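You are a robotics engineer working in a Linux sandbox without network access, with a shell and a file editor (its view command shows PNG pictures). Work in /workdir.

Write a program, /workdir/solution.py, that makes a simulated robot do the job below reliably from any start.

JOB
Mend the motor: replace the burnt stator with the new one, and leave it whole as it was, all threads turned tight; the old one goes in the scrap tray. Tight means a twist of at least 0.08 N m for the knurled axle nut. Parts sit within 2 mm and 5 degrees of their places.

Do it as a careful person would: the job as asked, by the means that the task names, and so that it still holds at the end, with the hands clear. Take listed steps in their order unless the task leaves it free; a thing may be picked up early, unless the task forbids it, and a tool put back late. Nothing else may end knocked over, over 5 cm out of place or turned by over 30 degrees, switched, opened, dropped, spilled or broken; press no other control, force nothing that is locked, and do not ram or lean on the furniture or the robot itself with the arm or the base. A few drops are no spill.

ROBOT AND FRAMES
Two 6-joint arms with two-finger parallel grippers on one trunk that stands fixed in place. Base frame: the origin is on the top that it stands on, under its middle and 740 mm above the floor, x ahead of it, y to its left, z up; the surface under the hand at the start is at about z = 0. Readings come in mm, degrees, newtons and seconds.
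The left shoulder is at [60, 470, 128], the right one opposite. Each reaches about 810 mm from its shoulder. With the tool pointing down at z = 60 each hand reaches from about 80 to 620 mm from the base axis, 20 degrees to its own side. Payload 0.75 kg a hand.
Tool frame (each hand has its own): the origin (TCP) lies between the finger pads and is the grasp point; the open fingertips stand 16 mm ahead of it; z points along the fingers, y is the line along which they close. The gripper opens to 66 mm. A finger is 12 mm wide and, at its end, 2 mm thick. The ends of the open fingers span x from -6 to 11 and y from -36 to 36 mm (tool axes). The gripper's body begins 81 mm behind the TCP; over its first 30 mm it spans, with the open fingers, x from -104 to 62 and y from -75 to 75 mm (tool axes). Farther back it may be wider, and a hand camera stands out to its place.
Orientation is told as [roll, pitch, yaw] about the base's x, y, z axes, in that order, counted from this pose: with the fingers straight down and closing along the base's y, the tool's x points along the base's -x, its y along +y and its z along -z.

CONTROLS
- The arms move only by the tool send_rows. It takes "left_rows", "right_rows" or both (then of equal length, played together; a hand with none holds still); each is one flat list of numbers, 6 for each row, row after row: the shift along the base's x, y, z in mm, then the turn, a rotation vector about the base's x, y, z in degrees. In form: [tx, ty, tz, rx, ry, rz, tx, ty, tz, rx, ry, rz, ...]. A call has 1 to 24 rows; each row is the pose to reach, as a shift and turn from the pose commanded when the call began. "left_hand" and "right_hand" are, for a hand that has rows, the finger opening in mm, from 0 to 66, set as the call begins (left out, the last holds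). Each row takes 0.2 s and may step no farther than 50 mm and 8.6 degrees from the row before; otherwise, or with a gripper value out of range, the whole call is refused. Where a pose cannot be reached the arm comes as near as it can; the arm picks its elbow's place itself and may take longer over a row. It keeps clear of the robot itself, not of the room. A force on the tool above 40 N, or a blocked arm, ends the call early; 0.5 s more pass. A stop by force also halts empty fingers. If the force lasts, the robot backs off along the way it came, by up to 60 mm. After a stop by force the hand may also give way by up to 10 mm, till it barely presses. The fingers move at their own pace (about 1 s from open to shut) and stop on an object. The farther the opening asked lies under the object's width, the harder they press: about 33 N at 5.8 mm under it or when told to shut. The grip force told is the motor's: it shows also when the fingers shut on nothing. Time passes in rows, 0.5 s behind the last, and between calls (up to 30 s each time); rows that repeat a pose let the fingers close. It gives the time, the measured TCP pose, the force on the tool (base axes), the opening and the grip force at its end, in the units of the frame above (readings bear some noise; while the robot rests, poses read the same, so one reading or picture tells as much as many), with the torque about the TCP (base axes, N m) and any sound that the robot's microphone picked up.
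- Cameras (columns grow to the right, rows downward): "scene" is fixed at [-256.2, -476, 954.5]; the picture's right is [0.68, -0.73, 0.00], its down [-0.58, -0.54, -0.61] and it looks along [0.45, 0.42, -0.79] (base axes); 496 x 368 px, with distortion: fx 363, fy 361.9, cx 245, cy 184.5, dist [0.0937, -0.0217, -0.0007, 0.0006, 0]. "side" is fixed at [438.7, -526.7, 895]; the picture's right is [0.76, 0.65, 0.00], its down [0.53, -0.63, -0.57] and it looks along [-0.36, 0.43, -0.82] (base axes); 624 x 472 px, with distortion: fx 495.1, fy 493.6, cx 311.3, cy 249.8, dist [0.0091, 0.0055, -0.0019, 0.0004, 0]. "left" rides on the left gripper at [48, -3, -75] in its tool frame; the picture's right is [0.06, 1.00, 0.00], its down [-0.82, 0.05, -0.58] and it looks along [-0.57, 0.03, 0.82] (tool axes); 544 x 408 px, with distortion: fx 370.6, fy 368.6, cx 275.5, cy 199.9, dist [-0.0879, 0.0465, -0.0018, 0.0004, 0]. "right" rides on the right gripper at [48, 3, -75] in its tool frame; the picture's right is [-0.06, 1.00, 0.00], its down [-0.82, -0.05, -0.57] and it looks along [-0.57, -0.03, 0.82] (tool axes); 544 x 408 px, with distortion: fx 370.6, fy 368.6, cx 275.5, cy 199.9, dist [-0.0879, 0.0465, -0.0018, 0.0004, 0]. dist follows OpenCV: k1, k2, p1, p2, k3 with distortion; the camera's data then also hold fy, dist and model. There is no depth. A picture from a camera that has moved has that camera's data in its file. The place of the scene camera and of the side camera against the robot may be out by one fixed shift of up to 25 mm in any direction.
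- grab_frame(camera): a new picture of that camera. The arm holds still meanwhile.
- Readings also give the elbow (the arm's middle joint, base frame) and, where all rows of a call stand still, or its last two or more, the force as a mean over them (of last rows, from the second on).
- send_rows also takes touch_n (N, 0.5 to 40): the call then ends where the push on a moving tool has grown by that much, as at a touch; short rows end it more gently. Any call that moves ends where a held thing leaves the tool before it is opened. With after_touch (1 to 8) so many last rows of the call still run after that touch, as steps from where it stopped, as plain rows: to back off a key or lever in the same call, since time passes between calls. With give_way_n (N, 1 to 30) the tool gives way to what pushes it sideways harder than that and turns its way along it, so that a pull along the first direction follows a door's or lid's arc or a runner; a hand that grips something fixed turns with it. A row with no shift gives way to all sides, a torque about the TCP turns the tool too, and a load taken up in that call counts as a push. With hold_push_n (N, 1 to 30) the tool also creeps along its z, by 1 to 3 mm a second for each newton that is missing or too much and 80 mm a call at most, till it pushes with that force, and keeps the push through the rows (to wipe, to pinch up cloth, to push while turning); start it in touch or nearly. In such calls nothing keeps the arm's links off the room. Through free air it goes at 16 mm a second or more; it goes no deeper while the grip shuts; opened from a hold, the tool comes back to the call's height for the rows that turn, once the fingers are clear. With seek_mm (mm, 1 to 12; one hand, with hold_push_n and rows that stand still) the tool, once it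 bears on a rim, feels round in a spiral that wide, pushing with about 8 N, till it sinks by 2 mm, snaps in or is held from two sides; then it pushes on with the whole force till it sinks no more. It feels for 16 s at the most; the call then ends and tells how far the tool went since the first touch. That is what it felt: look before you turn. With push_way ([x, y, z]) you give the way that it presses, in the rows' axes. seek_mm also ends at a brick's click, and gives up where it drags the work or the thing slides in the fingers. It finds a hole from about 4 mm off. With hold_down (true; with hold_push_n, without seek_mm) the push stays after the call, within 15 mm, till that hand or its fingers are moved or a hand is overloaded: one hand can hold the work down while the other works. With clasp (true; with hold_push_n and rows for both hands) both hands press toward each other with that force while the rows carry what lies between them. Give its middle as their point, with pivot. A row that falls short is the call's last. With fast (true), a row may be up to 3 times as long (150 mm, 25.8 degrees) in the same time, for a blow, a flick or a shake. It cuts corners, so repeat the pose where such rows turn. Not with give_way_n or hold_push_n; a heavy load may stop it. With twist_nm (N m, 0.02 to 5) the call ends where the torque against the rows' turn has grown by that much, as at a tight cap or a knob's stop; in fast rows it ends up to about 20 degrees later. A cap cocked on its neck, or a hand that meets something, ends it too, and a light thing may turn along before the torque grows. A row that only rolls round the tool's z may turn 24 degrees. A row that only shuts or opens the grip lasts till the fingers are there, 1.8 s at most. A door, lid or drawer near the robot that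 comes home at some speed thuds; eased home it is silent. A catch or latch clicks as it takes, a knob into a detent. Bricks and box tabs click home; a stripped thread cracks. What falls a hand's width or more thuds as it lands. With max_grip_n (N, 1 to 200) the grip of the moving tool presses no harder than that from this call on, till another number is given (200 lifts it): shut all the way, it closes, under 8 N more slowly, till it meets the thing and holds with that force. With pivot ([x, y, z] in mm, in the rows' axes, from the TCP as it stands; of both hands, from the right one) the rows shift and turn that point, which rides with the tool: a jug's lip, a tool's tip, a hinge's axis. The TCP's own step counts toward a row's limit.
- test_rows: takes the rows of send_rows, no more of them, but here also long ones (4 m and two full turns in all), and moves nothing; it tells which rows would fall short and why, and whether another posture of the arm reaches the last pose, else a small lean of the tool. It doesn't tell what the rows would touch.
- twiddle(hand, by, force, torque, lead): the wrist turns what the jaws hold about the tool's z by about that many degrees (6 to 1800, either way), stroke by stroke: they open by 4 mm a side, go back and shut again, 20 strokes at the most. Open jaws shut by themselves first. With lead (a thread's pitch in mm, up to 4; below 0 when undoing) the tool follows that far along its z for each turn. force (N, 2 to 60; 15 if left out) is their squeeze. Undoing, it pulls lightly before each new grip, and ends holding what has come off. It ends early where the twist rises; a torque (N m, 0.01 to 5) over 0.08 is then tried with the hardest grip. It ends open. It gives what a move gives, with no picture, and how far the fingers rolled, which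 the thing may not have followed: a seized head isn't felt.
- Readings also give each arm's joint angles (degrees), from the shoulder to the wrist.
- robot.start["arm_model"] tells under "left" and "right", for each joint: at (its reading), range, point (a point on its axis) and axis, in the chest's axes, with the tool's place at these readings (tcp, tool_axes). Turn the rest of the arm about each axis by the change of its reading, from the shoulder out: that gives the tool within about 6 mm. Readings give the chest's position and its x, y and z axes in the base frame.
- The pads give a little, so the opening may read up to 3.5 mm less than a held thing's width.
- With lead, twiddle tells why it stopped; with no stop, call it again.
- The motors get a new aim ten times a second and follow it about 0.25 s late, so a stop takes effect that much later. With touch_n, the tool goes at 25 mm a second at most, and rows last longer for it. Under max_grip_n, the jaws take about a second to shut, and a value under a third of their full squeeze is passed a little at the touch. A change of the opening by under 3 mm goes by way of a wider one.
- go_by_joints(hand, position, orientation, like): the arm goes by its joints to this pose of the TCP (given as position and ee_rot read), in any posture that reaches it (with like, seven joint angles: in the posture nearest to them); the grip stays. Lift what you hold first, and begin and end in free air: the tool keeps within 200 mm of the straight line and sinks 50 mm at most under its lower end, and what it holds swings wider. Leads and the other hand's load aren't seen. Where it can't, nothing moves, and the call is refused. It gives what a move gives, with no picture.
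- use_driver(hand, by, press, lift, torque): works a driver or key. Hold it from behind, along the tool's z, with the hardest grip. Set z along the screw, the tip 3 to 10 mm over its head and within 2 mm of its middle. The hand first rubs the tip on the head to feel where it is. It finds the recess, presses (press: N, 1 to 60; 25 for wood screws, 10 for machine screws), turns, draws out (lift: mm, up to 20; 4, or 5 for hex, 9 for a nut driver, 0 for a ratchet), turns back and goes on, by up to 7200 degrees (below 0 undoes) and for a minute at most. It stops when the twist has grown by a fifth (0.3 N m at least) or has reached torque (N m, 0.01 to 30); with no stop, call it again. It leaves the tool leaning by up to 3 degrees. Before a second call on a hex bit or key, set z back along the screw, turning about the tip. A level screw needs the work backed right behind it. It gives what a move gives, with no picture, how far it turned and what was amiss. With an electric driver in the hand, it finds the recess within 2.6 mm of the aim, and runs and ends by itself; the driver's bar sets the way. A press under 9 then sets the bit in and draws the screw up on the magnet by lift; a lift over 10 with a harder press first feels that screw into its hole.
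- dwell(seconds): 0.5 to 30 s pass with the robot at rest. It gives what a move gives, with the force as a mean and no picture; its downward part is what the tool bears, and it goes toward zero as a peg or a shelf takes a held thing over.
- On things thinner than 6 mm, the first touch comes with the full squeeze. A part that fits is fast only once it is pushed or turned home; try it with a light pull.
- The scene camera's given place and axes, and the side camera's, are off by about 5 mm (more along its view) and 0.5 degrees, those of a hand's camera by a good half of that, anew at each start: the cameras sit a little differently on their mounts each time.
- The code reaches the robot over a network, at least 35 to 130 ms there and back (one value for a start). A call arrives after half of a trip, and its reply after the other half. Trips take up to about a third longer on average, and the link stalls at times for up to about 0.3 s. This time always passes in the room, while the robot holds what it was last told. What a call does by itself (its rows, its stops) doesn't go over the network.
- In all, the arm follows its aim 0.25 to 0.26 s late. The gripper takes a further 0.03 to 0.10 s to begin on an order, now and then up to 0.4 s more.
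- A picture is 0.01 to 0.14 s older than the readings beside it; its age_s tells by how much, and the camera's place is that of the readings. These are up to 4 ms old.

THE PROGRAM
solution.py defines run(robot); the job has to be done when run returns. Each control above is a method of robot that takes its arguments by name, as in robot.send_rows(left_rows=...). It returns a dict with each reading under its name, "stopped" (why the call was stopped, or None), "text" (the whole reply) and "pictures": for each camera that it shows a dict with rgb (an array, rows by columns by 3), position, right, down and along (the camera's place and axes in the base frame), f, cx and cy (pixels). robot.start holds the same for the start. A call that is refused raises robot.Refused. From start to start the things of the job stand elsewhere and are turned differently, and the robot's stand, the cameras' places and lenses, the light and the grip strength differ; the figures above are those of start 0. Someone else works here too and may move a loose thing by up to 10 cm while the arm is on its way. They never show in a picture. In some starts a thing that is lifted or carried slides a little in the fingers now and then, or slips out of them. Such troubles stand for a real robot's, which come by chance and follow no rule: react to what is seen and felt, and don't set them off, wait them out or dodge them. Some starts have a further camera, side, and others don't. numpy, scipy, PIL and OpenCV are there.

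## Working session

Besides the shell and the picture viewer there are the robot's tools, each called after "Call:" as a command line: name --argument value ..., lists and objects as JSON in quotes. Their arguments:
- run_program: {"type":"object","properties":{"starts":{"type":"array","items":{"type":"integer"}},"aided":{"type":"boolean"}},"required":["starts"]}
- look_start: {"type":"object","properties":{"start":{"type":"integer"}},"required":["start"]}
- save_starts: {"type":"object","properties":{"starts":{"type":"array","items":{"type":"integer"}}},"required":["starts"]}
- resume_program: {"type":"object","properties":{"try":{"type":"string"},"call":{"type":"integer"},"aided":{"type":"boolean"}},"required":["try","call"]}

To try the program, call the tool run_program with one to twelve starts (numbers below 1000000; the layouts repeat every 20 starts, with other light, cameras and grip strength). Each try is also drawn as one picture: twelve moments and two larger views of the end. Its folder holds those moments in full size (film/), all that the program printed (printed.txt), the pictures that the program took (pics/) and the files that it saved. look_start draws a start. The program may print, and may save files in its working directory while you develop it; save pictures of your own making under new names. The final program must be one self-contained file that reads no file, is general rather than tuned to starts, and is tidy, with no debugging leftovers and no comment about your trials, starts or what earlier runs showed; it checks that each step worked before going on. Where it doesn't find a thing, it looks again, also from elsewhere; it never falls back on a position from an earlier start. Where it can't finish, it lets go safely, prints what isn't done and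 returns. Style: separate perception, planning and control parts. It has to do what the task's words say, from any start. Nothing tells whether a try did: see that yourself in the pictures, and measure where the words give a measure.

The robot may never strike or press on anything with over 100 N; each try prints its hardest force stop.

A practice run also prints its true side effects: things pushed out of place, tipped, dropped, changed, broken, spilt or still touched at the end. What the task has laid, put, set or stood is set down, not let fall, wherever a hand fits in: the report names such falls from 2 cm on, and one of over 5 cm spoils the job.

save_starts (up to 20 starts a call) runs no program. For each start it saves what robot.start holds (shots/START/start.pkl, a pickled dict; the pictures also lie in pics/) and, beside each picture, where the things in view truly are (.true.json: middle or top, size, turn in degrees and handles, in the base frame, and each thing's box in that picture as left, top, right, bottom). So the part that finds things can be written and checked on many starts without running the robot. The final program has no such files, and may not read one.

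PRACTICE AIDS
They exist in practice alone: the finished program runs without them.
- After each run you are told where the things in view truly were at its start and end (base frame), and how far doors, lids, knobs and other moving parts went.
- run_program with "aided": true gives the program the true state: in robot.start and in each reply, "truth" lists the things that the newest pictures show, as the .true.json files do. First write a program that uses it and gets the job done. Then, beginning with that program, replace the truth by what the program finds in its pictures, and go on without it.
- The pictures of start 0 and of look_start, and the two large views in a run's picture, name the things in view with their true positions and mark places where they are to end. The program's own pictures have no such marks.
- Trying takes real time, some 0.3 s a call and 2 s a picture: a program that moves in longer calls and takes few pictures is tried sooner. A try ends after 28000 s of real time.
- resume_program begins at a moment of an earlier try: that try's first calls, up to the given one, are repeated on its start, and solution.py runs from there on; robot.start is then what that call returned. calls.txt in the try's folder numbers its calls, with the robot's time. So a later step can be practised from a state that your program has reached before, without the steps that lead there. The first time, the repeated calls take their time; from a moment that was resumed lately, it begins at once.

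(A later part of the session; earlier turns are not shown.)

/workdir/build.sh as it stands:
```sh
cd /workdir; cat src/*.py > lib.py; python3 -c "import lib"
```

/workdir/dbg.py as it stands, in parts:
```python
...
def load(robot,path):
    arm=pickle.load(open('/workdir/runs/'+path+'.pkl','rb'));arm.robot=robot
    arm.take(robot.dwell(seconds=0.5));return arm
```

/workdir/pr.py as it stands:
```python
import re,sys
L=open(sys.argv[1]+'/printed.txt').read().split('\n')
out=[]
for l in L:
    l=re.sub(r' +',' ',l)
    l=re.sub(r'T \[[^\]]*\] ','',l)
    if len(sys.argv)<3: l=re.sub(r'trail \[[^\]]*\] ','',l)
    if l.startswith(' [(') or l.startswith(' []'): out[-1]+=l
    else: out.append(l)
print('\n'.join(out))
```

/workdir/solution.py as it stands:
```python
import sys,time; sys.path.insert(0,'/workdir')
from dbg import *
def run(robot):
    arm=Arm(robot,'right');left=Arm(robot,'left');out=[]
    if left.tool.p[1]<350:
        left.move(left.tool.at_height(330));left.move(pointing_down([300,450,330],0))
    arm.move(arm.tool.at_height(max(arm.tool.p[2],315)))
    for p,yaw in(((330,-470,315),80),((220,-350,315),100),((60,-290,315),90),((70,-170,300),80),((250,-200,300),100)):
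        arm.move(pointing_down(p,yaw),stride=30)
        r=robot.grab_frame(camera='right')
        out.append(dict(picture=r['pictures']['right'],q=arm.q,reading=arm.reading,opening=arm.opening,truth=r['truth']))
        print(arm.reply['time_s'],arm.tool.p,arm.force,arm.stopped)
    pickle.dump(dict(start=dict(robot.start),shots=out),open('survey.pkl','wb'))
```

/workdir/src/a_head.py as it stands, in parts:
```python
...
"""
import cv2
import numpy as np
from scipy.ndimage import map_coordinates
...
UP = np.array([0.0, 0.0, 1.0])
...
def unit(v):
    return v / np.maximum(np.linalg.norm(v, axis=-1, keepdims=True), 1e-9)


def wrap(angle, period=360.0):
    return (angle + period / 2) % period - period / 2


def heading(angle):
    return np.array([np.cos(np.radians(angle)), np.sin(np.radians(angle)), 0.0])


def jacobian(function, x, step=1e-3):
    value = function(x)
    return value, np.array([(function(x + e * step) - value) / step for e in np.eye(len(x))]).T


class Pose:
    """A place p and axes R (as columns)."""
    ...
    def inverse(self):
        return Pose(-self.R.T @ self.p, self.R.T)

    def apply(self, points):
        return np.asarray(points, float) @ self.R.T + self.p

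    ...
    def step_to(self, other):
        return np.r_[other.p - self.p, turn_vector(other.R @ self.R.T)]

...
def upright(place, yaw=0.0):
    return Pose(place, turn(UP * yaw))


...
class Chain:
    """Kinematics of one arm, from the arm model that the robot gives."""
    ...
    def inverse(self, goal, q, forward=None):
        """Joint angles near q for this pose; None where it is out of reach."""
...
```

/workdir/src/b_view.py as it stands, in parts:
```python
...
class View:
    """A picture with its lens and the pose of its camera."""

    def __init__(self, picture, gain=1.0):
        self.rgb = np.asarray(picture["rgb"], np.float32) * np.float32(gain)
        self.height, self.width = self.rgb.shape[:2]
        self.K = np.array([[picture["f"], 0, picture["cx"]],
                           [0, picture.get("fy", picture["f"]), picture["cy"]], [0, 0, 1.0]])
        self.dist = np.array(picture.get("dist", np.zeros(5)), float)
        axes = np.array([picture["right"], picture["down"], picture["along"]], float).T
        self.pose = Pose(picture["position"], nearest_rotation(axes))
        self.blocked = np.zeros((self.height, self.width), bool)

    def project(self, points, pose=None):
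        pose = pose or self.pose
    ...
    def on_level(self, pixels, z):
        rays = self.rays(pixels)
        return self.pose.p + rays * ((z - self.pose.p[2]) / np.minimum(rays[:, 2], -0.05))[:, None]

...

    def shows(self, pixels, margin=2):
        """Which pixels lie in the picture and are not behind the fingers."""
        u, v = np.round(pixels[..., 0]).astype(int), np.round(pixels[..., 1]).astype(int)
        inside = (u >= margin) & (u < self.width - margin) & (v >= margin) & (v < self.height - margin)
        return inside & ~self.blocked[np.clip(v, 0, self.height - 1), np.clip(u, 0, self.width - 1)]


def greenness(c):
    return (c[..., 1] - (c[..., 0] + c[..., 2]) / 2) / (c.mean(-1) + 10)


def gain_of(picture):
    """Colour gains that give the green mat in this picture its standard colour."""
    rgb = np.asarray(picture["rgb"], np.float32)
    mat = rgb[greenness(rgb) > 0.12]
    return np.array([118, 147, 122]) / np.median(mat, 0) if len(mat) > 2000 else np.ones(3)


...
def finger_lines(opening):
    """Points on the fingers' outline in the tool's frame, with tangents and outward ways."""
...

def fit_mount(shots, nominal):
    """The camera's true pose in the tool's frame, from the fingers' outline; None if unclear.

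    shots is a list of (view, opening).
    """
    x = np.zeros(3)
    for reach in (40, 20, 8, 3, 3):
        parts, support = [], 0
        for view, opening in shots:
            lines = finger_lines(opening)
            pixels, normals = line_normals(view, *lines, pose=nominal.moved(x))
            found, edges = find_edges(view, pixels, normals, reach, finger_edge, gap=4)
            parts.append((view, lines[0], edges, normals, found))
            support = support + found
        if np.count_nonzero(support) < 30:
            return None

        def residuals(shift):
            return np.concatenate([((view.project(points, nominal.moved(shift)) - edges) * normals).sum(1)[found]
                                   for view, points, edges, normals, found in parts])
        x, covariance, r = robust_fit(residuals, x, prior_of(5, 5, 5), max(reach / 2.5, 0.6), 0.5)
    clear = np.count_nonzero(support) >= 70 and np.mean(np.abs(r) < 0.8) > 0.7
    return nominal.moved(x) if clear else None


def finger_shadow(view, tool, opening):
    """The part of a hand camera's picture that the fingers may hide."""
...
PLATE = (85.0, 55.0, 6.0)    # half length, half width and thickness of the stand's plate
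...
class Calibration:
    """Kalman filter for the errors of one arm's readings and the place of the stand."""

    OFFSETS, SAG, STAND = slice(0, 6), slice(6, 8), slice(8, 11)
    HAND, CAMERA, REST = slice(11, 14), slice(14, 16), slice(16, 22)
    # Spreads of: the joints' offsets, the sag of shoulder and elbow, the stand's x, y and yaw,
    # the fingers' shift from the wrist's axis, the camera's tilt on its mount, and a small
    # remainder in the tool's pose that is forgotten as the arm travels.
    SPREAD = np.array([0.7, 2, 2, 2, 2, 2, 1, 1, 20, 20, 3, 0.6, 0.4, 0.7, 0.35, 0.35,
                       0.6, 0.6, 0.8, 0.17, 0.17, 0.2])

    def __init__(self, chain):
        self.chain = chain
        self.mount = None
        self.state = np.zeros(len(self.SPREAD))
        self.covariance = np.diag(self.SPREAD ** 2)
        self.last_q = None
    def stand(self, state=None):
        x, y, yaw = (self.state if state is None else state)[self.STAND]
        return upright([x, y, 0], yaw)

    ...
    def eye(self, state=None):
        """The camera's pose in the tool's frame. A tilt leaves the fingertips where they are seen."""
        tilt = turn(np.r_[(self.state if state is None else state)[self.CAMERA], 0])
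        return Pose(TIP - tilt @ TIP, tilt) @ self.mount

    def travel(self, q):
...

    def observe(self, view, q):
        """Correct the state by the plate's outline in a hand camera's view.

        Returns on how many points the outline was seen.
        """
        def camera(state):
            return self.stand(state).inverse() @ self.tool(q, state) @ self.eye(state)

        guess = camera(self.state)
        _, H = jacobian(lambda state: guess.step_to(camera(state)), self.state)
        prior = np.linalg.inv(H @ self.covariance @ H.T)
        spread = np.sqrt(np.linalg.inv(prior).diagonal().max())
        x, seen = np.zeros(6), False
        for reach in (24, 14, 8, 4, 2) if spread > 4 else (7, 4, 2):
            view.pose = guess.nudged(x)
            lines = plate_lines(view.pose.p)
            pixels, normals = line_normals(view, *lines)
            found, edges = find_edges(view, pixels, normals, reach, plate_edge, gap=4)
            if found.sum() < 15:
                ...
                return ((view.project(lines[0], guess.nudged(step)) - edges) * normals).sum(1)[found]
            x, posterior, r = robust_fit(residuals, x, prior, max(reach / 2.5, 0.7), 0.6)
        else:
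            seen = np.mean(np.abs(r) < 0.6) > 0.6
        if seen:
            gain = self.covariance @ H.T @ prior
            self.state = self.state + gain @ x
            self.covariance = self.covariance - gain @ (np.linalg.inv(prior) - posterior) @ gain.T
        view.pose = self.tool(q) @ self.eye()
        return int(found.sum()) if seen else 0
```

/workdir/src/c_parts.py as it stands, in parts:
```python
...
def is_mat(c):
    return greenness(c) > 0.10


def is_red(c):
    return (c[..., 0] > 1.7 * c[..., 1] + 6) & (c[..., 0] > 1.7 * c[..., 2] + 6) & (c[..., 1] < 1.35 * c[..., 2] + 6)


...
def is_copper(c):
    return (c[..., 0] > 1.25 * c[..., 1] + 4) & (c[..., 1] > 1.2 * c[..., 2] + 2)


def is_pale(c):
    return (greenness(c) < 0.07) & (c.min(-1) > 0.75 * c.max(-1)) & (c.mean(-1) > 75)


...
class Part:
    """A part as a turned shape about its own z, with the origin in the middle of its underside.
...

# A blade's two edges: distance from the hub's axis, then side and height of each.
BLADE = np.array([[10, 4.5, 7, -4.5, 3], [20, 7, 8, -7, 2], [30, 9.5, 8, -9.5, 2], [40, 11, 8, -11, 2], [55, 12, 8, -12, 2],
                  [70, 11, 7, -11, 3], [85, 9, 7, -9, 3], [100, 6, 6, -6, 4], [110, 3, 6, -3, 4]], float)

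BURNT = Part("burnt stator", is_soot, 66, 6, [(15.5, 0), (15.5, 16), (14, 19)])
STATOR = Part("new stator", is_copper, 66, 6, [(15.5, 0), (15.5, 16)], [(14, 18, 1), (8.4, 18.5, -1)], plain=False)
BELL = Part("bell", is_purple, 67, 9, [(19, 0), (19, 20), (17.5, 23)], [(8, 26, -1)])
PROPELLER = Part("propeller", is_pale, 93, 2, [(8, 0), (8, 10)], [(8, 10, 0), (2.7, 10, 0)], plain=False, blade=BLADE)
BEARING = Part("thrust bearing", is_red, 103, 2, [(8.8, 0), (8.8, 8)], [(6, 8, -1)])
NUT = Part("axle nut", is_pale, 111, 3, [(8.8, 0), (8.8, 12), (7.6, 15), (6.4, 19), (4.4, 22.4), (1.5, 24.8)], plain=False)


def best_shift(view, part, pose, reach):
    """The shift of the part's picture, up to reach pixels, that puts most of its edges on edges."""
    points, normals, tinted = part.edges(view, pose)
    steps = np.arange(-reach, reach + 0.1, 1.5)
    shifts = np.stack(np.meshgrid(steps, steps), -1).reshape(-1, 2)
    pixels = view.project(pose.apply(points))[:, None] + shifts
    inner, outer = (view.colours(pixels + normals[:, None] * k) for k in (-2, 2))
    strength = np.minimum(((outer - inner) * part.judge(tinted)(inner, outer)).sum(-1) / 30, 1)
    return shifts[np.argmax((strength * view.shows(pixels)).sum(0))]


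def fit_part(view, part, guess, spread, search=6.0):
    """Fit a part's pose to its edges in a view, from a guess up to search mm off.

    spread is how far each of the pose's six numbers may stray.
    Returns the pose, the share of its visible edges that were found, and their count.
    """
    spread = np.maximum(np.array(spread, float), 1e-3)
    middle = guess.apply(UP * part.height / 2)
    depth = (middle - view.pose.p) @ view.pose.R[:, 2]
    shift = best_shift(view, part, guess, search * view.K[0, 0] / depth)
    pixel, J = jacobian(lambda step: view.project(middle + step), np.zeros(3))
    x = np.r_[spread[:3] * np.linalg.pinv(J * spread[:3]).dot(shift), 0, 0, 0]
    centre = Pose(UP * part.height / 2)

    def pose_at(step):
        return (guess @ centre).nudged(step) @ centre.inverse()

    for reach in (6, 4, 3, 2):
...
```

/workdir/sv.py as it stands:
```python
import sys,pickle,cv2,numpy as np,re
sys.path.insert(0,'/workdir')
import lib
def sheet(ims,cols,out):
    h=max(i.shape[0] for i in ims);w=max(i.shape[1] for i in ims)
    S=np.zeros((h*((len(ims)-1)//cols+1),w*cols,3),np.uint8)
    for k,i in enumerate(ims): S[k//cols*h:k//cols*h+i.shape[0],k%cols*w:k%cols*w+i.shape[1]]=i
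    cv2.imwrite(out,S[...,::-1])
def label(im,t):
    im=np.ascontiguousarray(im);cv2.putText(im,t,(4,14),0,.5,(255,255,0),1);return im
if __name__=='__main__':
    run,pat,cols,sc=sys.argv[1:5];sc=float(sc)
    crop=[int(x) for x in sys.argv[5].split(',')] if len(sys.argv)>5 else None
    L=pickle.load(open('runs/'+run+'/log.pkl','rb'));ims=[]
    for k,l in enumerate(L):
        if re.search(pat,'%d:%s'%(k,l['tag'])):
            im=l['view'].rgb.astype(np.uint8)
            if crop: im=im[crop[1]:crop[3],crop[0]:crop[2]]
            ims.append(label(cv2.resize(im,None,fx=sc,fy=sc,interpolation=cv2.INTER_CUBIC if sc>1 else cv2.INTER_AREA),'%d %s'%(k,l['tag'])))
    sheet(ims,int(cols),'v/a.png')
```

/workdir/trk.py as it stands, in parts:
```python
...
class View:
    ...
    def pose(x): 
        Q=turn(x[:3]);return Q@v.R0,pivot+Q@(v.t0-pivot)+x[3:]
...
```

```bash
cd /workdir && python3 - <<'E'
import re
s=open('src/b_view.py').read()
s=s.replace('''        self.height, self.width = self.rgb.shape[:2]
''','''        self.height, self.width = self.rgb.shape[:2]
''')
s=s.replace('''    def shows(self, pixels, margin=2):''','''    def scale(self, point):
        """Pixels for a millimetre at this point."""
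        return self.K[0, 0] / max((point - self.pose.p) @ self.pose.R[:, 2], 1.0)

    def seen_from(self, frame):
        """The same view, with the camera's pose told in another frame."""
        other = copy.copy(self)
        other.pose = frame.inverse() @ self.pose
        return other

    def shows(self, pixels, margin=2):''')
s=s.replace('''1, 1, 20, 20, 3, 0.6''','''1, 1, 40, 40, 6, 0.6''')
s=s.replace('''    def observe(self, view, q):
        """Correct the state by the plate's outline in a hand camera's view.

        Returns on how many points the outline was seen.
        """
        def camera(state):
            return self.stand(state).inverse() @ self.tool(q, state) @ self.eye(state)

        guess = camera(self.state)
        _, H = jacobian(lambda state: guess.step_to(camera(state)), self.state)
''','''    def camera(self, view, state):
        """The pose of a view's camera in the stand's frame."""
        return self.stand(state).inverse() @ self.tool(view.q, state) @ self.eye(state)

    def place(self, view):
        """Give a hand camera's view its true pose, and mark what the fingers hide."""
        tool = self.tool(view.q)
        view.pose = tool @ self.eye()
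        view.blocked = finger_shadow(view, tool, view.opening)

    def use_plate(self, view):
        """Correct the state by the plate's outline in a view; False if it was not seen."""
        self.travel(view.q)
        self.place(view)
        guess = self.camera(view, self.state)
        _, H = jacobian(lambda state: guess.step_to(self.camera(view, state)), self.state)
''')
s=s.replace('''        view.pose = self.tool(q) @ self.eye()
        return int(found.sum()) if seen else 0''','''        self.place(view)
        return seen

    def use_axle(self, view, point):
        """Correct the state by a point on the motor's axis, as found in a view."""
        pixel, J = jacobian(view.project, point)
        noise = J @ np.diag([0.3, 0.3, 0.6]) ** 2 @ J.T
        expected, H = jacobian(lambda state: view.project(UP * point[2], self.camera(view, state)), self.state)
        weight = np.linalg.inv(H @ self.covariance @ H.T + noise)
        if (pixel - expected) @ weight @ (pixel - expected) > 25:
            return False
        gain = self.covariance @ H.T @ weight
        self.state = self.state + gain @ (pixel - expected)
        self.covariance = self.covariance - gain @ H @ self.covariance
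        self.place(view)
        return True''')
s=s.replace('''def fit_mount(shots, nominal):
    """The camera's true pose in the tool's frame, from the fingers' outline; None if unclear.

    shots is a list of (view, opening).
    """''','''def fit_mount(views, nominal):
    """The camera's true pose in the tool's frame, from the fingers' outline; None if unclear."""''')
s=s.replace('''        for view, opening in shots:
            lines = finger_lines(opening)''','''        for view in views:
            lines = finger_lines(view.opening)''')
s=s.replace('''        self.blocked = np.zeros((self.height, self.width), bool)
''','''        self.blocked = np.zeros((self.height, self.width), bool)
        self.q, self.opening = q, opening
''').replace('''def __init__(self, picture, gain=1.0):''','''def __init__(self, picture, gain=1.0, q=None, opening=None):''').replace('''"""A picture with its lens and the pose of its camera."""''','''"""A picture with its lens, its camera's pose, and the arm's joints and opening at that time."""''')
open('src/b_view.py','w').write(s)
s=open('src/a_head.py').read()
s=s.replace('import cv2\n','import copy\n\nimport cv2\n');open('src/a_head.py','w').write(s)

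s=open('src/c_parts.py').read()
a=s.index("# A blade's two edges");b=s.index('def best_shift')
s=s[:a]+'''# A blade's two edges: distance from the hub's axis, then side and height of each.
BLADE = np.array([[10, 4.4, 7.9, -5.1, 2.1], [20, 6.3, 8.5, -7.7, 1.7], [30, 9.4, 8.5, -10.8, 1.5],
                  [40, 11.1, 8.5, -12.4, 1.4], [55, 11.1, 7.7, -11.1, 2.2], [70, 9.9, 7.0, -8.9, 2.9],
                  [85, 7.9, 6.3, -6.6, 3.6], [100, 5.4, 5.7, -4.7, 4.0], [110, 2.9, 5.3, -3.3, 4.4]])

BURNT = Part("burnt stator", is_soot, seat=66.0, hold=7, profile=[(15, 1), (15, 17), (14, 18.5)])
STATOR = Part("new stator", is_copper, seat=66.0, hold=7, profile=[(14.8, 1), (15, 17)],
              rings=[(14.4, 17.3, 1), (8.6, 17.3, -1), (6.6, 17.7, 0)], plain=False)
BELL = Part("bell", is_purple, seat=66.4, hold=9, profile=[(18.45, 0), (18.45, 21.2), (17.7, 23.2)],
            rings=[(7.9, 26, -1), (2.7, 26, 0)], plain=False)
PROPELLER = Part("propeller", is_pale, seat=92.3, hold=2, profile=[(7.9, 0), (7.9, 10)],
                 rings=[(7.9, 10, 0), (2.7, 10, 0)], plain=False, blade=BLADE)
BEARING = Part("thrust bearing", is_red, seat=102.3, hold=2, profile=[(8.7, 0.3), (8.7, 7.3), (8, 8)],
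               rings=[(6, 8, -1)])
NUT = Part("axle nut", is_not_mat, seat=110.6, hold=3.2, plain=False,
           profile=[(8.7, 0), (8.7, 12), (7.9, 14), (7.8, 16), (6.7, 19), (5, 22), (3, 24), (0.5, 25)])


'''+s[b:]
s=s.replace('''def is_red(c):''','''def is_not_mat(c):
    return greenness(c) < 0.08


def is_red(c):''')
s=s.replace('''    depth = (middle - view.pose.p) @ view.pose.R[:, 2]
    shift = best_shift(view, part, guess, search * view.K[0, 0] / depth)''','''    shift = best_shift(view, part, guess, search * view.scale(middle))''')
open('src/c_parts.py','w').write(s)
E
git init -q . 2>/dev/null; mv src/e_arm.py src/f_arm.py
cat > src/d_ground.py <<'E'


# =============================================================================
# Perception: what lies where on the table
# =============================================================================

CELL = 3.0
TRAY = (120.0, 90.0, 24.0)


def grid(low, high, z=0.0):
    x, y = np.meshgrid(np.arange(low[0], high[0], CELL), np.arange(low[1], high[1], CELL), indexing="ij")
    return np.dstack([x, y, np.full_like(x, z)])


def in_box(points, pose, length, width):
    local = np.abs(pose.inverse().apply(points))
    return (local[..., 0] <= length / 2) & (local[..., 1] <= width / 2)


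def patches(view, colour, z):
    """The patches of a colour in a view, as their places on the level z and their areas."""
    mask = (colour(cv2.GaussianBlur(view.rgb, (0, 0), 0.8)) & ~view.blocked).astype(np.uint8)
    mask = cv2.morphologyEx(mask, cv2.MORPH_CLOSE, np.ones((5, 5), np.uint8))
    _, _, stats, centres = cv2.connectedComponentsWithStats(mask)
    large = np.flatnonzero(stats[1:, cv2.CC_STAT_AREA] >= 12) + 1
    places = view.on_level(centres[large], z) if len(large) else []
    return [(place, stats[k, cv2.CC_STAT_AREA] / view.scale(place) ** 2) for k, place in zip(large, places)]


def find_box(views, colour, size, z, near, reach, margin=3.0):
    """The best place for a box of a colour on the level z, within reach of a point.

    Returns its pose on the table and a score, which is 1 for a whole box seen clear of others.
    """
    extent = np.hypot(*size) / 2 + margin + 12
    points = grid(near - reach - extent, near + reach + extent, z)
    total, count = 0.0, 0.0
    for view in views:
        pixels = view.project(points)
        shown = view.shows(pixels)
        total, count = total + shown * np.where(colour(view.colours(pixels)), 1, -1), count + shown
    evidence = (total / np.maximum(count, 1)).astype(np.float32)
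    half = np.ceil(extent / CELL) * CELL
    window = grid((-half, -half), (half + 1, half + 1))
    allowed = np.linalg.norm((points - near)[..., :2], axis=-1) <= reach
    best = None, -1.0
    for yaw in np.arange(0, 180, 3):
        inside, gap, rim = (in_box(window, upright([0, 0, 0], yaw), size[0] + 2 * more, size[1] + 2 * more)
                            for more in (0, margin, margin + 10))
        kernel = (inside / inside.sum() - (rim & ~gap) / (rim & ~gap).sum()) / 2
        score = np.where(allowed, cv2.filter2D(evidence, -1, kernel, borderType=cv2.BORDER_CONSTANT), -1)
        if score.max() > best[1]:
            best = upright(points.reshape(-1, 3)[score.argmax()] * [1, 1, 0], yaw), float(score.max())
    return best


def find_stand(view):
    """The stand's pose and its score: a plate that lies under the purple bell."""
    found = [find_box([view], is_not_mat, (2 * PLATE[0], 2 * PLATE[1]), 4, place, 35)
             for place, area in patches(view, is_purple, BELL.seat + 18) if 150 < area < 2500]
    return max(found, key=lambda match: match[1], default=(None, 0.0))


def find_tray(views, near, reach):
    return find_box(views, is_red, TRAY[:2], 18, near, reach)


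def on_paper(view, place, radius):
    """Whether a place is ringed by paper, as the parts printed on the leaflet are."""
    pixels = view.project(place + [heading(a) * (radius + 12) for a in range(0, 360, 10)])
    colours = view.colours(pixels)[view.shows(pixels)]
    return len(colours) < 12 or np.mean(is_pale(colours)) > 0.45


def likely_places(view, part):
    """Places on the table where a view shows a patch of the part's colour and size."""
    for place, area in patches(view, part.colour, 0.82 * part.height):
        if 0.2 < area / (np.pi * part.radius ** 2) < (1.1 if part is NUT else 2.6):
            if not on_paper(view, place, part.radius):
                yield place * [1, 1, 0]


class Ground:
    """A map of where the mat is bare."""

    LOW, HIGH = np.array([-150.0, -660.0]), np.array([600.0, 240.0])

    def __init__(self):
        self.points = grid(self.LOW, self.HIGH)
        self.bare = np.zeros(self.points.shape[:2], bool)

    def note(self, view):
        """Take in a view. Only steep rays mark a place as taken, since tall things hide much."""
        pixels = view.project(self.points)
        shown, mat = view.shows(pixels), is_mat(view.colours(pixels))
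        steep = unit(view.pose.p - self.points)[..., 2] > 0.88
        self.bare = np.where(shown & (mat | steep), mat, self.bare)
E
sh build.sh; cat > t12.py <<'E'
from ov import *
import glob,time
ims=[];crops=[]
for f in sorted(glob.glob('runs/*/survey.pkl')):
    S=pickle.load(open(f,'rb'));st=S['start']
    ch=Chain(st['arm_model']['right'],Pose(st['chest position'],np.array(st['chest axes']).T));C=Calibration(ch)
    T={t['name'][:5]:t for x in S['shots'] for t in x['truth'] if 'centre' in t}
    gain=np.median([gain_of(x['picture']) for x in S['shots']],0)
    V=[View(x['picture'],gain,x['q'],x['opening']) for x in S['shots']]
    t0=time.time()
    C.mount=fit_mount(V,S['shots'][-1]['reading'].inverse()@V[-1].pose)
    for v in V: C.place(v)
    F=[find_stand(v) for v in V];order=np.argsort([-x[1] for x in F]);p=F[order[0]][0]
    C.state[C.STAND]=p.p[0],p.p[1],p.yaw
    seen=[C.use_plate(V[k]) for k in order]
    for v in V: C.place(v)
    m=np.array(T['purpl']['centre'])*[1,1,0]
    tray,sc=find_tray(V,np.array([200,-250,0]),330)
    off=C.stand().p-m
    print(f[9:17],'mount',C.mount.p,'sc',np.array([x[1] for x in F]),np.array(seen,int),'first',(p.p-m)[:2],'stand',off[:2],'%.1f'%C.stand().yaw,'tray %.2f'%sc,(tray.p-T['scrap']['centre'])[:2],'%.0f'%wrap(tray.yaw-T['scrap']['yaw'],180),'t %.1f'%(time.time()-t0))
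    G=Ground();out=[]
    for k,v in enumerate(V):
        G.note(v)
        for pl in likely_places(v,STATOR):
            q,share,n=fit_part(v,STATOR,upright(pl),[5,5,1,.3,.3,0],5)
            out.append('%d:%s %.2f'%(k,(q.p-T['new s']['centre'])[:2].round(0),share))
        for P in(BELL,BEARING,NUT,BURNT):
            for pl in likely_places(v,P):
                if np.linalg.norm(pl-m)>1: 
                    q,share,n=fit_part(v,P,upright(pl),[5,5,1,.3,.3,0],5)
                    if share>.35:out.append('!%s %s %.2f'%(P.name[:6],pl[:2].round(0),share))
    print('    ',*out)
    ims.append(label(np.dstack([G.bare[::-1,::-1]*np.uint8(200)]*3),f[9:17]))
sheet(ims,5,'v/a.png')
E
python3 t12.py
```

```text
start20/ mount [ 49.02   4.   -76.33] sc [0.23 0.84 0.84 0.91 0.68] [1 1 1 1 1] first [ 8.65 16.81] stand [-5.88 -2.31] 90.0 tray 0.84 [-5. -1.] 1 t 1.4
     0:[  88. -102.] 0.17 !burnt  [  78. -418.] 0.57 1:[ 76. -72.] 0.12 !thrust [63. 96.] 0.41 !burnt  [428. 395.] 0.59 !bell [97. 35.] 0.44 !thrust [117.  74.] 0.38 !burnt  [409. 370.] 0.90 !bell [96. 17.] 0.40 !thrust [115.  39.] 0.37 !thrust [51. 53.] 0.41 !burnt  [-3. 52.] 0.94
start21/ mount [ 46.48   3.25 -77.37] sc [0.27 0.72 0.74 0.81 0.55] [1 1 1 1 1] first [10.28 -7.45] stand [ 6.91 -2.33] 89.9 tray 0.81 [ 7. -4.] -1 t 1.2
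     0:[140.  -7.] 0.12 1:[93.  5.] 0.05 !bell [105.  41.] 0.41 !thrust [77. 97.] 0.41 2:[104.   5.] 0.00 !bell [114.  35.] 0.44 !thrust [135.  73.] 0.43 3:[118.  41.] 0.09 !thrust [133.  37.] 0.38 4:[145.  14.] 0.18 4:[62. 13.] 0.13 4:[ 6. -1.] 0.81 !thrust [65. 50.] 0.39
start22/ mount [ 49.77   4.78 -70.8 ] sc [0.   0.8  0.83 0.85 0.73] [1 1 1 1 1] first [12.25  7.58] stand [-3.18 -2.49] 90.3 tray 0.98 [ 0. -4.] 1 t 1.0
     0:[-2. -3.] 0.72 !axle n [  62. -240.] 0.79 1:[-2. -4.] 0.76 !thrust [ 67. 164.] 0.41 2:[-157.  -46.] 0.14 2:[-87. -59.] 0.14 !thrust [121. 143.] 0.40 3:[-92. -69.] 0.14 3:[-175.  -55.] 0.15 3:[-140.  -16.] 0.18 3:[-3. -2.] 0.84 !thrust [121. 106.] 0.37 4:[-125.  -86.] 0.08 !thrust [ 53. 121.] 0.41
start23/ mount [ 44.51   2.84 -75.74] sc [0.72 0.89 0.89 0.91 0.89] [1 1 1 1 1] first [13.73  5.43] stand [-0.94 -4.39] 89.6 tray 0.84 [-5. -2.] -1 t 1.2
     !thrust [136. 161.] 0.39 2:[  58. -129.] 0.16 !thrust [191. 140.] 0.41 !bell [148.  78.] 0.38 !thrust [123. 118.] 0.42 !burnt  [-2. 47.] 0.76
start24/ mount [ 49.03   3.04 -75.94] sc [0.58 0.84 0.8  0.86 0.86] [1 1 1 1 1] first [18.62 31.18] stand [-8.26 -1.55] 89.5 tray 0.88 [-9. -2.] -1 t 1.3
     0:[  20. -149.] 0.19 !axle n [  52. -411.] 0.50 1:[ -69. -164.] 0.15 1:[-10.  -5.] 0.73 !bell [150.  97.] 0.36 !thrust [127. 159.] 0.40 !burnt  [-71. -77.] 0.37 2:[  -4. -206.] 0.14 !thrust [180. 142.] 0.36 !thrust [179. 109.] 0.38 4:[ -76. -119.] 0.20 !thrust [114. 122.] 0.41 !burnt  [-8. 41.] 0.37 !burnt  [-57.  92.] 0.42
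start25/ mount [ 44.03   2.68 -77.35] sc [0.45 0.89 0.89 0.93 0.88] [1 1 1 1 1] first [-15.14   7.68] stand [-1.3  -5.44] 89.8 tray 0.95 [-3. -4.] 0 t 1.0
     0:[202. -25.] 0.25 1:[88. 27.] 0.14 !thrust [137. 156.] 0.40 2:[191. -37.] 0.22 2:[-0. -5.] 0.78 !thrust [188. 135.] 0.40 3:[196. -11.] 0.16 !bell [164.  68.] 0.38 !thrust [190. 101.] 0.39 4:[89.  3.] 0.19 4:[-2. -3.] 0.91 !thrust [125. 114.] 0.38 !burnt  [494. 470.] 0.58
start26/ mount [ 45.8    3.55 -78.87] sc [0.48 0.81 0.85 0.91 0.83] [1 1 1 1 1] first [-15.72  29.88] stand [-7.97 -4.84] 89.6 tray 0.95 [-10.  -5.] -1 t 1.0
     0:[  53. -124.] 0.16 !bell [132.  57.] 0.40 1:[-9. -4.] 0.81 !thrust [129.  94.] 0.42 2:[  41. -118.] 0.16 !thrust [181.  73.] 0.43 !thrust [180.  37.] 0.38 4:[-9. -3.] 0.77 !thrust [117.  50.] 0.40 !axle n [21. 32.] 0.42
start27/ mount [ 47.33   4.21 -79.44] sc [0.44 0.85 0.85 0.9  0.84] [1 1 1 1 1] first [ 4.48 -8.8 ] stand [ 3.14 -6.15] 89.7 tray 0.93 [ 4. -7.] 2 t 1.1
     !burnt  [160. -27.] 0.36 !burnt  [121. 350.] 0.79 1:[ -63. -101.] 0.10 !thrust [143.  89.] 0.42 2:[  28. -142.] 0.16 2:[-63. -76.] 0.19 2:[ 2. -7.] 0.81 !thrust [193.  69.] 0.40 3:[ 2. -6.] 0.78 !thrust [ 142. -189.] 0.44 !thrust [194.  34.] 0.40 4:[-50. -79.] 0.11 4:[ 3. -5.] 0.81 !thrust [130.  44.] 0.38 !axle n [32. 34.] 0.62
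start28/ mount [ 49.11   3.26 -73.72] sc [0.39 0.79 0.86 0.9  0.77] [1 1 1 1 1] first [-21.81  17.93] stand [ 2.51 -5.93] 89.2 tray 0.91 [-1. -4.] -1 t 1.1
     0:[ -30. -238.] 0.14 0:[  39. -268.] 0.05 1:[ -23. -226.] 0.15 !thrust [140. 162.] 0.37 2:[  27. -190.] 0.19 2:[ 3. -6.] 0.65 !thrust [196. 141.] 0.38 !bell [170.  72.] 0.38 !thrust [197. 105.] 0.38 !burnt  [490. 408.] 0.75 !thrust [129. 117.] 0.40 !axle n [138. -98.] 0.50
start29/ mount [ 46.03   4.91 -74.62] sc [0.45 0.78 0.83 0.88 0.83] [1 1 1 1 1] first [ 32.8  -10.44] stand [1.27 1.41] 89.9 tray 0.98 [ 2. -1.] 0 t 1.4
     0:[1. 1.] 0.68 1:[-140. -102.] 0.20 1:[ 2. -2.] 0.70 !thrust [140. 163.] 0.41 2:[ -31. -100.] 0.18 !thrust [193. 145.] 0.40 3:[-0.  2.] 0.78 !thrust [195. 112.] 0.40 4:[-139.  -93.] 0.15 4:[1. 2.] 0.69 !thrust [127. 125.] 0.42
```

View /workdir/v/a.png

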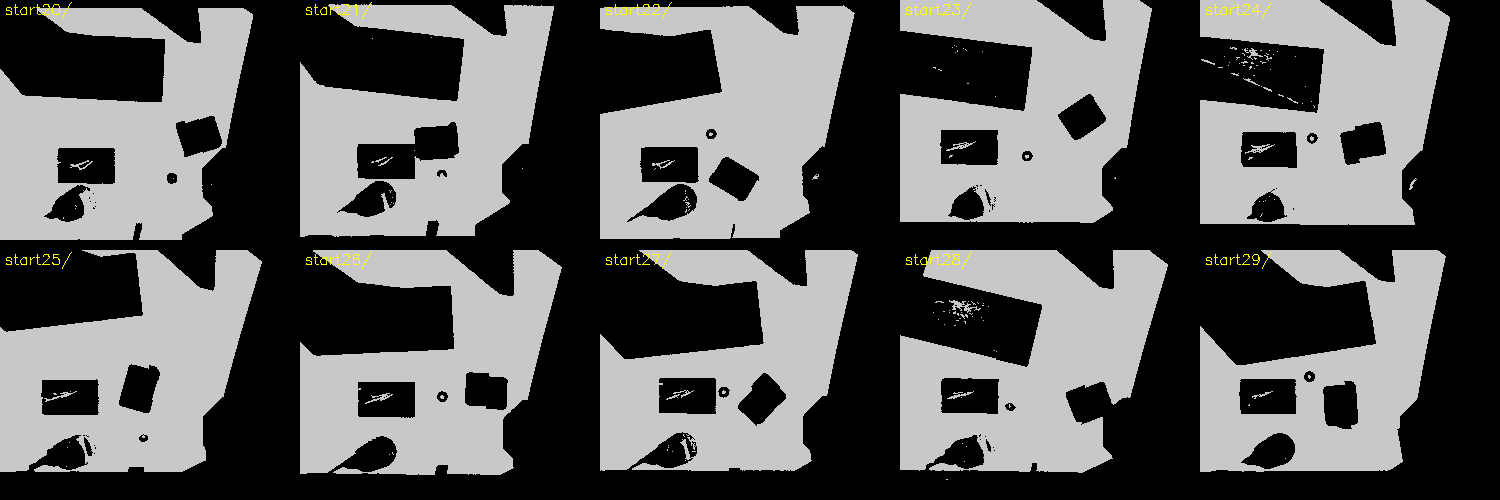

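```bash
cd /workdir && cat > sur.py <<'E'
from ov import *
import glob,os
def surveys():
    out=[]
    for f in sorted(glob.glob('runs/*/survey.pkl')):
        S=pickle.load(open(f,'rb'));st=S['start']
        ch=Chain(st['arm_model']['right'],Pose(st['chest position'],np.array(st['chest axes']).T));C=Calibration(ch)
        T={t['name'][:5]:t for x in S['shots'] for t in x['truth'] if 'centre' in t}
        gain=np.median([gain_of(x['picture']) for x in S['shots']],0)
        V=[View(x['picture'],gain,x['q'],x['opening']) for x in S['shots']]
        C.mount=fit_mount(V,S['shots'][-1]['reading'].inverse()@V[-1].pose)
        for v in V: C.place(v)
        F=[find_stand(v) for v in V];order=np.argsort([-x[1] for x in F]);p=F[order[0]][0]
        C.state[C.STAND]=p.p[0],p.p[1],p.yaw
        for k in order: C.use_plate(V[k])
        for v in V: C.place(v)
        off=C.stand().p-np.array(T['purpl']['centre'])*[1,1,0]
        out.append((f[9:16],C,V,T,off,S))
    return out
if __name__=='__main__':
    O=surveys();pickle.dump(O,open('sur.pkl','wb'));ims=[]
    for name,C,V,T,off,S in O:
        p=np.array(T['new s']['centre'])+off
        for v in V:
            c=v.project(p)
            if not v.shows(c[None],10)[0]: continue
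            k=130/(46*v.scale(p));M=np.array([[k,0,65-k*c[0]],[0,k,65-k*c[1]]])
            im=cv2.warpAffine(np.clip(v.rgb,0,255).astype(np.uint8),M,(130,130),flags=cv2.INTER_CUBIC)
            px=v.project(p+[heading(a)*11+UP*7 for a in range(0,360,5)]);m=v.colours(px).mean(0)
            ims.append(label(im,'%d %d %d'%tuple(m)))
    sheet(ims,11,'v/a.png')
E
python3 sur.py
```

```text
(no output)
```

View /workdir/v/a.png

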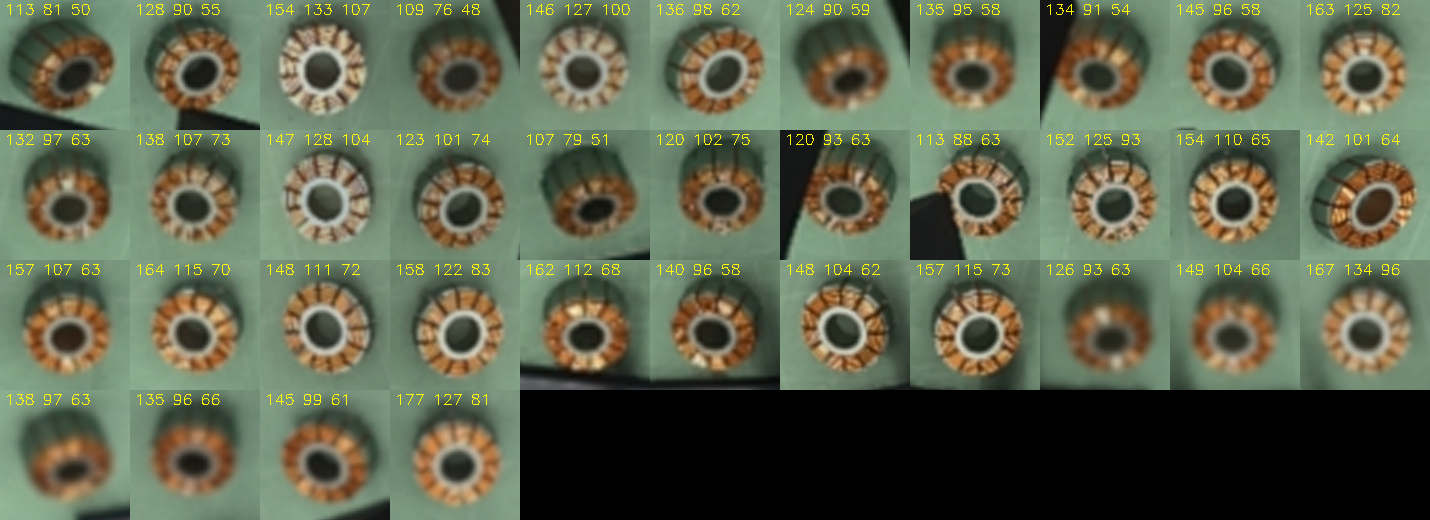

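```bash
cd /workdir && python3 - <<'E'
s=open('src/c_parts.py').read()
s=s.replace("return (c[..., 0] > 1.25 * c[..., 1] + 4) & (c[..., 1] > 1.2 * c[..., 2] + 2)","return (c[..., 0] > 1.07 * c[..., 1] + 3) & (c[..., 1] > 1.1 * c[..., 2] + 2) & (c[..., 0] > 70)")
open('src/c_parts.py','w').write(s)
E
sh build.sh; cat > t13.py <<'E'
from ov import *
O=pickle.load(open('sur.pkl','rb'))
for name,C,V,T,off,S in O:
    p=np.array(T['new s']['centre'])+off;out=[]
    for k,v in enumerate(V):
        if v.shows(v.project(p)[None],10)[0]:
            c=[(np.linalg.norm((pl-p)[:2]),a/707,on_paper(v,pl,15)) for pl,a in patches(v,is_copper,15)];c=min(c) if c else None
            out.append('[%d d%.0f a%.2f %s]'%(k,*c) if c else '[none]')
        for pl in likely_places(v,STATOR):
            q,share,n=fit_part(v,STATOR,upright(pl),[5,5,1,.3,.3,0],5)
            e=np.linalg.norm((q.p-p)[:2])
            if e<20 or share>.3: out.append('%.1f/%.2f'%(e,share))
    print(name,*out)
E
python3 t13.py
```

```text
start20 [0 d1 a0.54 False] 1.2/0.65 [1 d1 a0.58 False] 0.9/0.72 [2 d1 a0.45 False] 139.0/0.38 1.3/0.72
start21 [1 d0 a0.58 False] 0.4/0.69 [2 d2 a0.38 False] 0.7/0.71 [4 d1 a0.59 False] 1.4/0.83
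start22 [0 d1 a0.65 False] 1.3/0.72 [1 d2 a0.61 False] 1.6/0.66 [2 d1 a0.60 False] 1.0/0.63 [3 d0 a0.66 False] 0.1/0.76 [4 d1 a0.60 False] 1.2/0.68
start23 414.8/0.33 [1 d1 a0.55 False] 0.8/0.70 [2 d0 a0.53 False] 0.4/0.78 [3 d1 a0.40 False] 1.3/0.68 [4 d2 a0.56 False] 3.0/0.78
start24 [0 d2 a0.57 False] 1.5/0.77 [1 d4 a0.57 False] 4.2/0.73 [2 d4 a0.50 False] 3.2/0.66 [3 d5 a0.49 False] 3.1/0.66 [4 d2 a0.58 False] 2.3/0.67
start25 [2 d1 a0.65 False] 0.9/0.73 [4 d2 a0.84 False] 2.6/0.83
start26 [1 d1 a0.76 False] 0.7/0.66 [2 d1 a0.67 False] 0.7/0.70 [3 d1 a0.62 False] 1.3/0.75 [4 d2 a0.65 False] 2.1/0.80
start27 [1 d1 a0.71 False] 0.4/0.73 [2 d1 a0.66 False] 0.8/0.68 [3 d1 a0.64 False] 0.7/0.81 709.3/0.36 [4 d2 a0.69 False] 1.2/0.76
start28 [1 d1 a0.65 False] 1.3/0.68 [2 d0 a0.66 False] 0.1/0.66 [3 d0 a0.60 False] 0.7/0.72 1.3/0.67
start29 [0 d1 a0.68 False] 0.3/0.72 [1 d3 a0.74 False] 2.9/0.62 [3 d1 a0.72 False] 1.9/0.73 [4 d1 a0.73 False] 0.5/0.67
```

```bash
cd /workdir && tail -n +3 runs/011_start11/solution.py; python3 pr.py runs/011_start11 | cut -c1-150 | head -24
```

```text
def run(robot):
    arm=load(robot,'010_start11/k6');C=arm.calibration;d=D(robot,arm)
    def rep(tag):
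        d.snap(tag);t=arm.tool;r=arm.reply;n=[x for x in d.T if 'centre' in x]
        print(tag,r['time_s'],t.apply([0,0,TIP_Z])-C.stand.p,'yaw %.0f'%wrap(t.yaw+180),'w',arm.opening,r['right_grip_force'],'T',r['right_torque'][2],'tr %.2f'%arm.trail[5],[(x['name'][:3],x['centre'][2],x['yaw']) for x in n if x['name'][:3] in('knu','red','lon','pur')],arm.stopped or '', r['text'].split('1.0]]')[-1].replace('\n',' | '))
    d.roll(90);rep('first')
    d.roll(-180,28,wait=3)
    for k in range(19):
        arm.settle(d.at(max(118-.4*k,114),0,yaw=180),across=.8,along=1.2,lean=1)
        d.roll(180,0,wait=5,max_grip_n=15 if k<16 else 15+6*(k-15));rep('tw')
        if k==8: keep(arm,'k1')
        d.roll(-180,28,wait=3)
    d.roll(90);arm.move(d.at(170),stride=8);rep('end')
    robot.grab_frame(camera='scene')
    save()
first 613.5 [ -1.11 0.57 117.69] yaw -0 w 16.5 21.9 T 0.06 tr 0.08 [('pur', 80.0, -88.0), ('lon', 98.0, -89.0), ('red', 107.0, -89.0), ('knu', 128.0, 
tw 627.5 [ -1.66 0.77 119.36] yaw 1 w 16.8 12.3 T 0.03 tr 0.22 [('pur', 80.0, -88.0), ('lon', 98.0, -89.0), ('red', 107.0, -89.0), ('knu', 128.0, -73.
tw 637.4 [ -1.92 0.52 116.1 ] yaw 1 w 16.7 13.0 T 0.02 tr 0.48 [('pur', 80.0, -88.0), ('lon', 98.0, -89.0), ('red', 107.0, -89.0), ('knu', 127.0, 106.
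tw 647.5 [ -1.19 0.48 113.69] yaw 0 w 16.4 15.9 T 0.06 tr -0.17 [('pur', 80.0, -88.0), ('lon', 98.0, -89.0), ('red', 107.0, -89.0), ('knu', 127.0, -72
tw 656.8 [ -1.85 0.59 116.72] yaw 0 w 16.7 17.4 T 0.04 tr 0.26 [('pur', 80.0, -88.0), ('lon', 98.0, -89.0), ('red', 107.0, -89.0), ('knu', 127.0, 107.
tw 664.6 [ -1.59 0.65 116.93] yaw 0 w 16.9 12.6 T 0.03 tr 0.62 [('pur', 80.0, -88.0), ('lon', 98.0, -89.0), ('red', 107.0, -89.0), ('knu', 126.0, -74.
tw 673.1 [ -1.49 0.55 115.41] yaw 0 w 16.7 12.3 T 0.05 tr 0.34 [('pur', 80.0, -88.0), ('lon', 98.0, -89.0), ('red', 107.0, -89.0), ('knu', 126.0, 107.
tw 682.1 [ -1.42 0.62 114.48] yaw 1 w 16.5 12.5 T 0.05 tr 0.09 [('pur', 80.0, -88.0), ('lon', 98.0, -89.0), ('red', 107.0, -89.0), ('knu', 125.0, -73.
tw 695.3 [ -1.21 0.56 114.37] yaw 0 w 17.0 12.7 T 0.0 tr -0.02 [('pur', 80.0, -88.0), ('lon', 98.0, -89.0), ('red', 107.0, -89.0), ('knu', 125.0, 107.
tw 703.2 [ -0.43 0.65 115.13] yaw -0 w 16.9 13.0 T -0.03 tr 0.17 [('pur', 80.0, -88.0), ('lon', 98.0, -89.0), ('red', 107.0, -89.0), ('knu', 125.0, -7
KEPT k1 703.2
tw 711.6 [ -3.09 0.44 113.3 ] yaw 1 w 16.6 13.0 T 0.04 tr 0.95 [('pur', 80.0, -88.0), ('lon', 98.0, -89.0), ('red', 107.0, -89.0), ('knu', 124.0, 111.
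tw 720.6 [ -2.67 0.66 111.03] yaw 1 w 16.8 12.9 T 0.03 tr 0.31 [('pur', 80.0, -88.0), ('lon', 98.0, -89.0), ('red', 107.0, -89.0), ('knu', 124.0, -67.
tw 730.4 [ 0.89 0.7 113.59] yaw -0 w 17.0 12.6 T 0.06 tr 0.28 [('pur', 80.0, -88.0), ('lon', 98.0, -89.0), ('red', 107.0, -89.0), ('knu', 124.0, -158.
tw 738.3 [-14.94 -2.36 114.59] yaw 11 w 0.1 25.9 T 0.03 tr 10.51 [('pur', 80.0, -88.0), ('lon', 98.0, -89.0), ('red', 107.0, -89.0), ('knu', 124.0, -1
Traceback (most recent call last):
 File "solution.py", line 11, in run
 arm.settle(d.at(max(118-.4*k,114),0,yaw=180),across=.8,along=1.2,lean=1)
 ~~~~~~~~~~^^^^^^^^^^^^^^^^^^^^^^^^^^^^^^^^^^^^^^^^^^^^^^^^^^^^^^^^^^^^^^
 File "/workdir/lib.py", line 515, in settle
```

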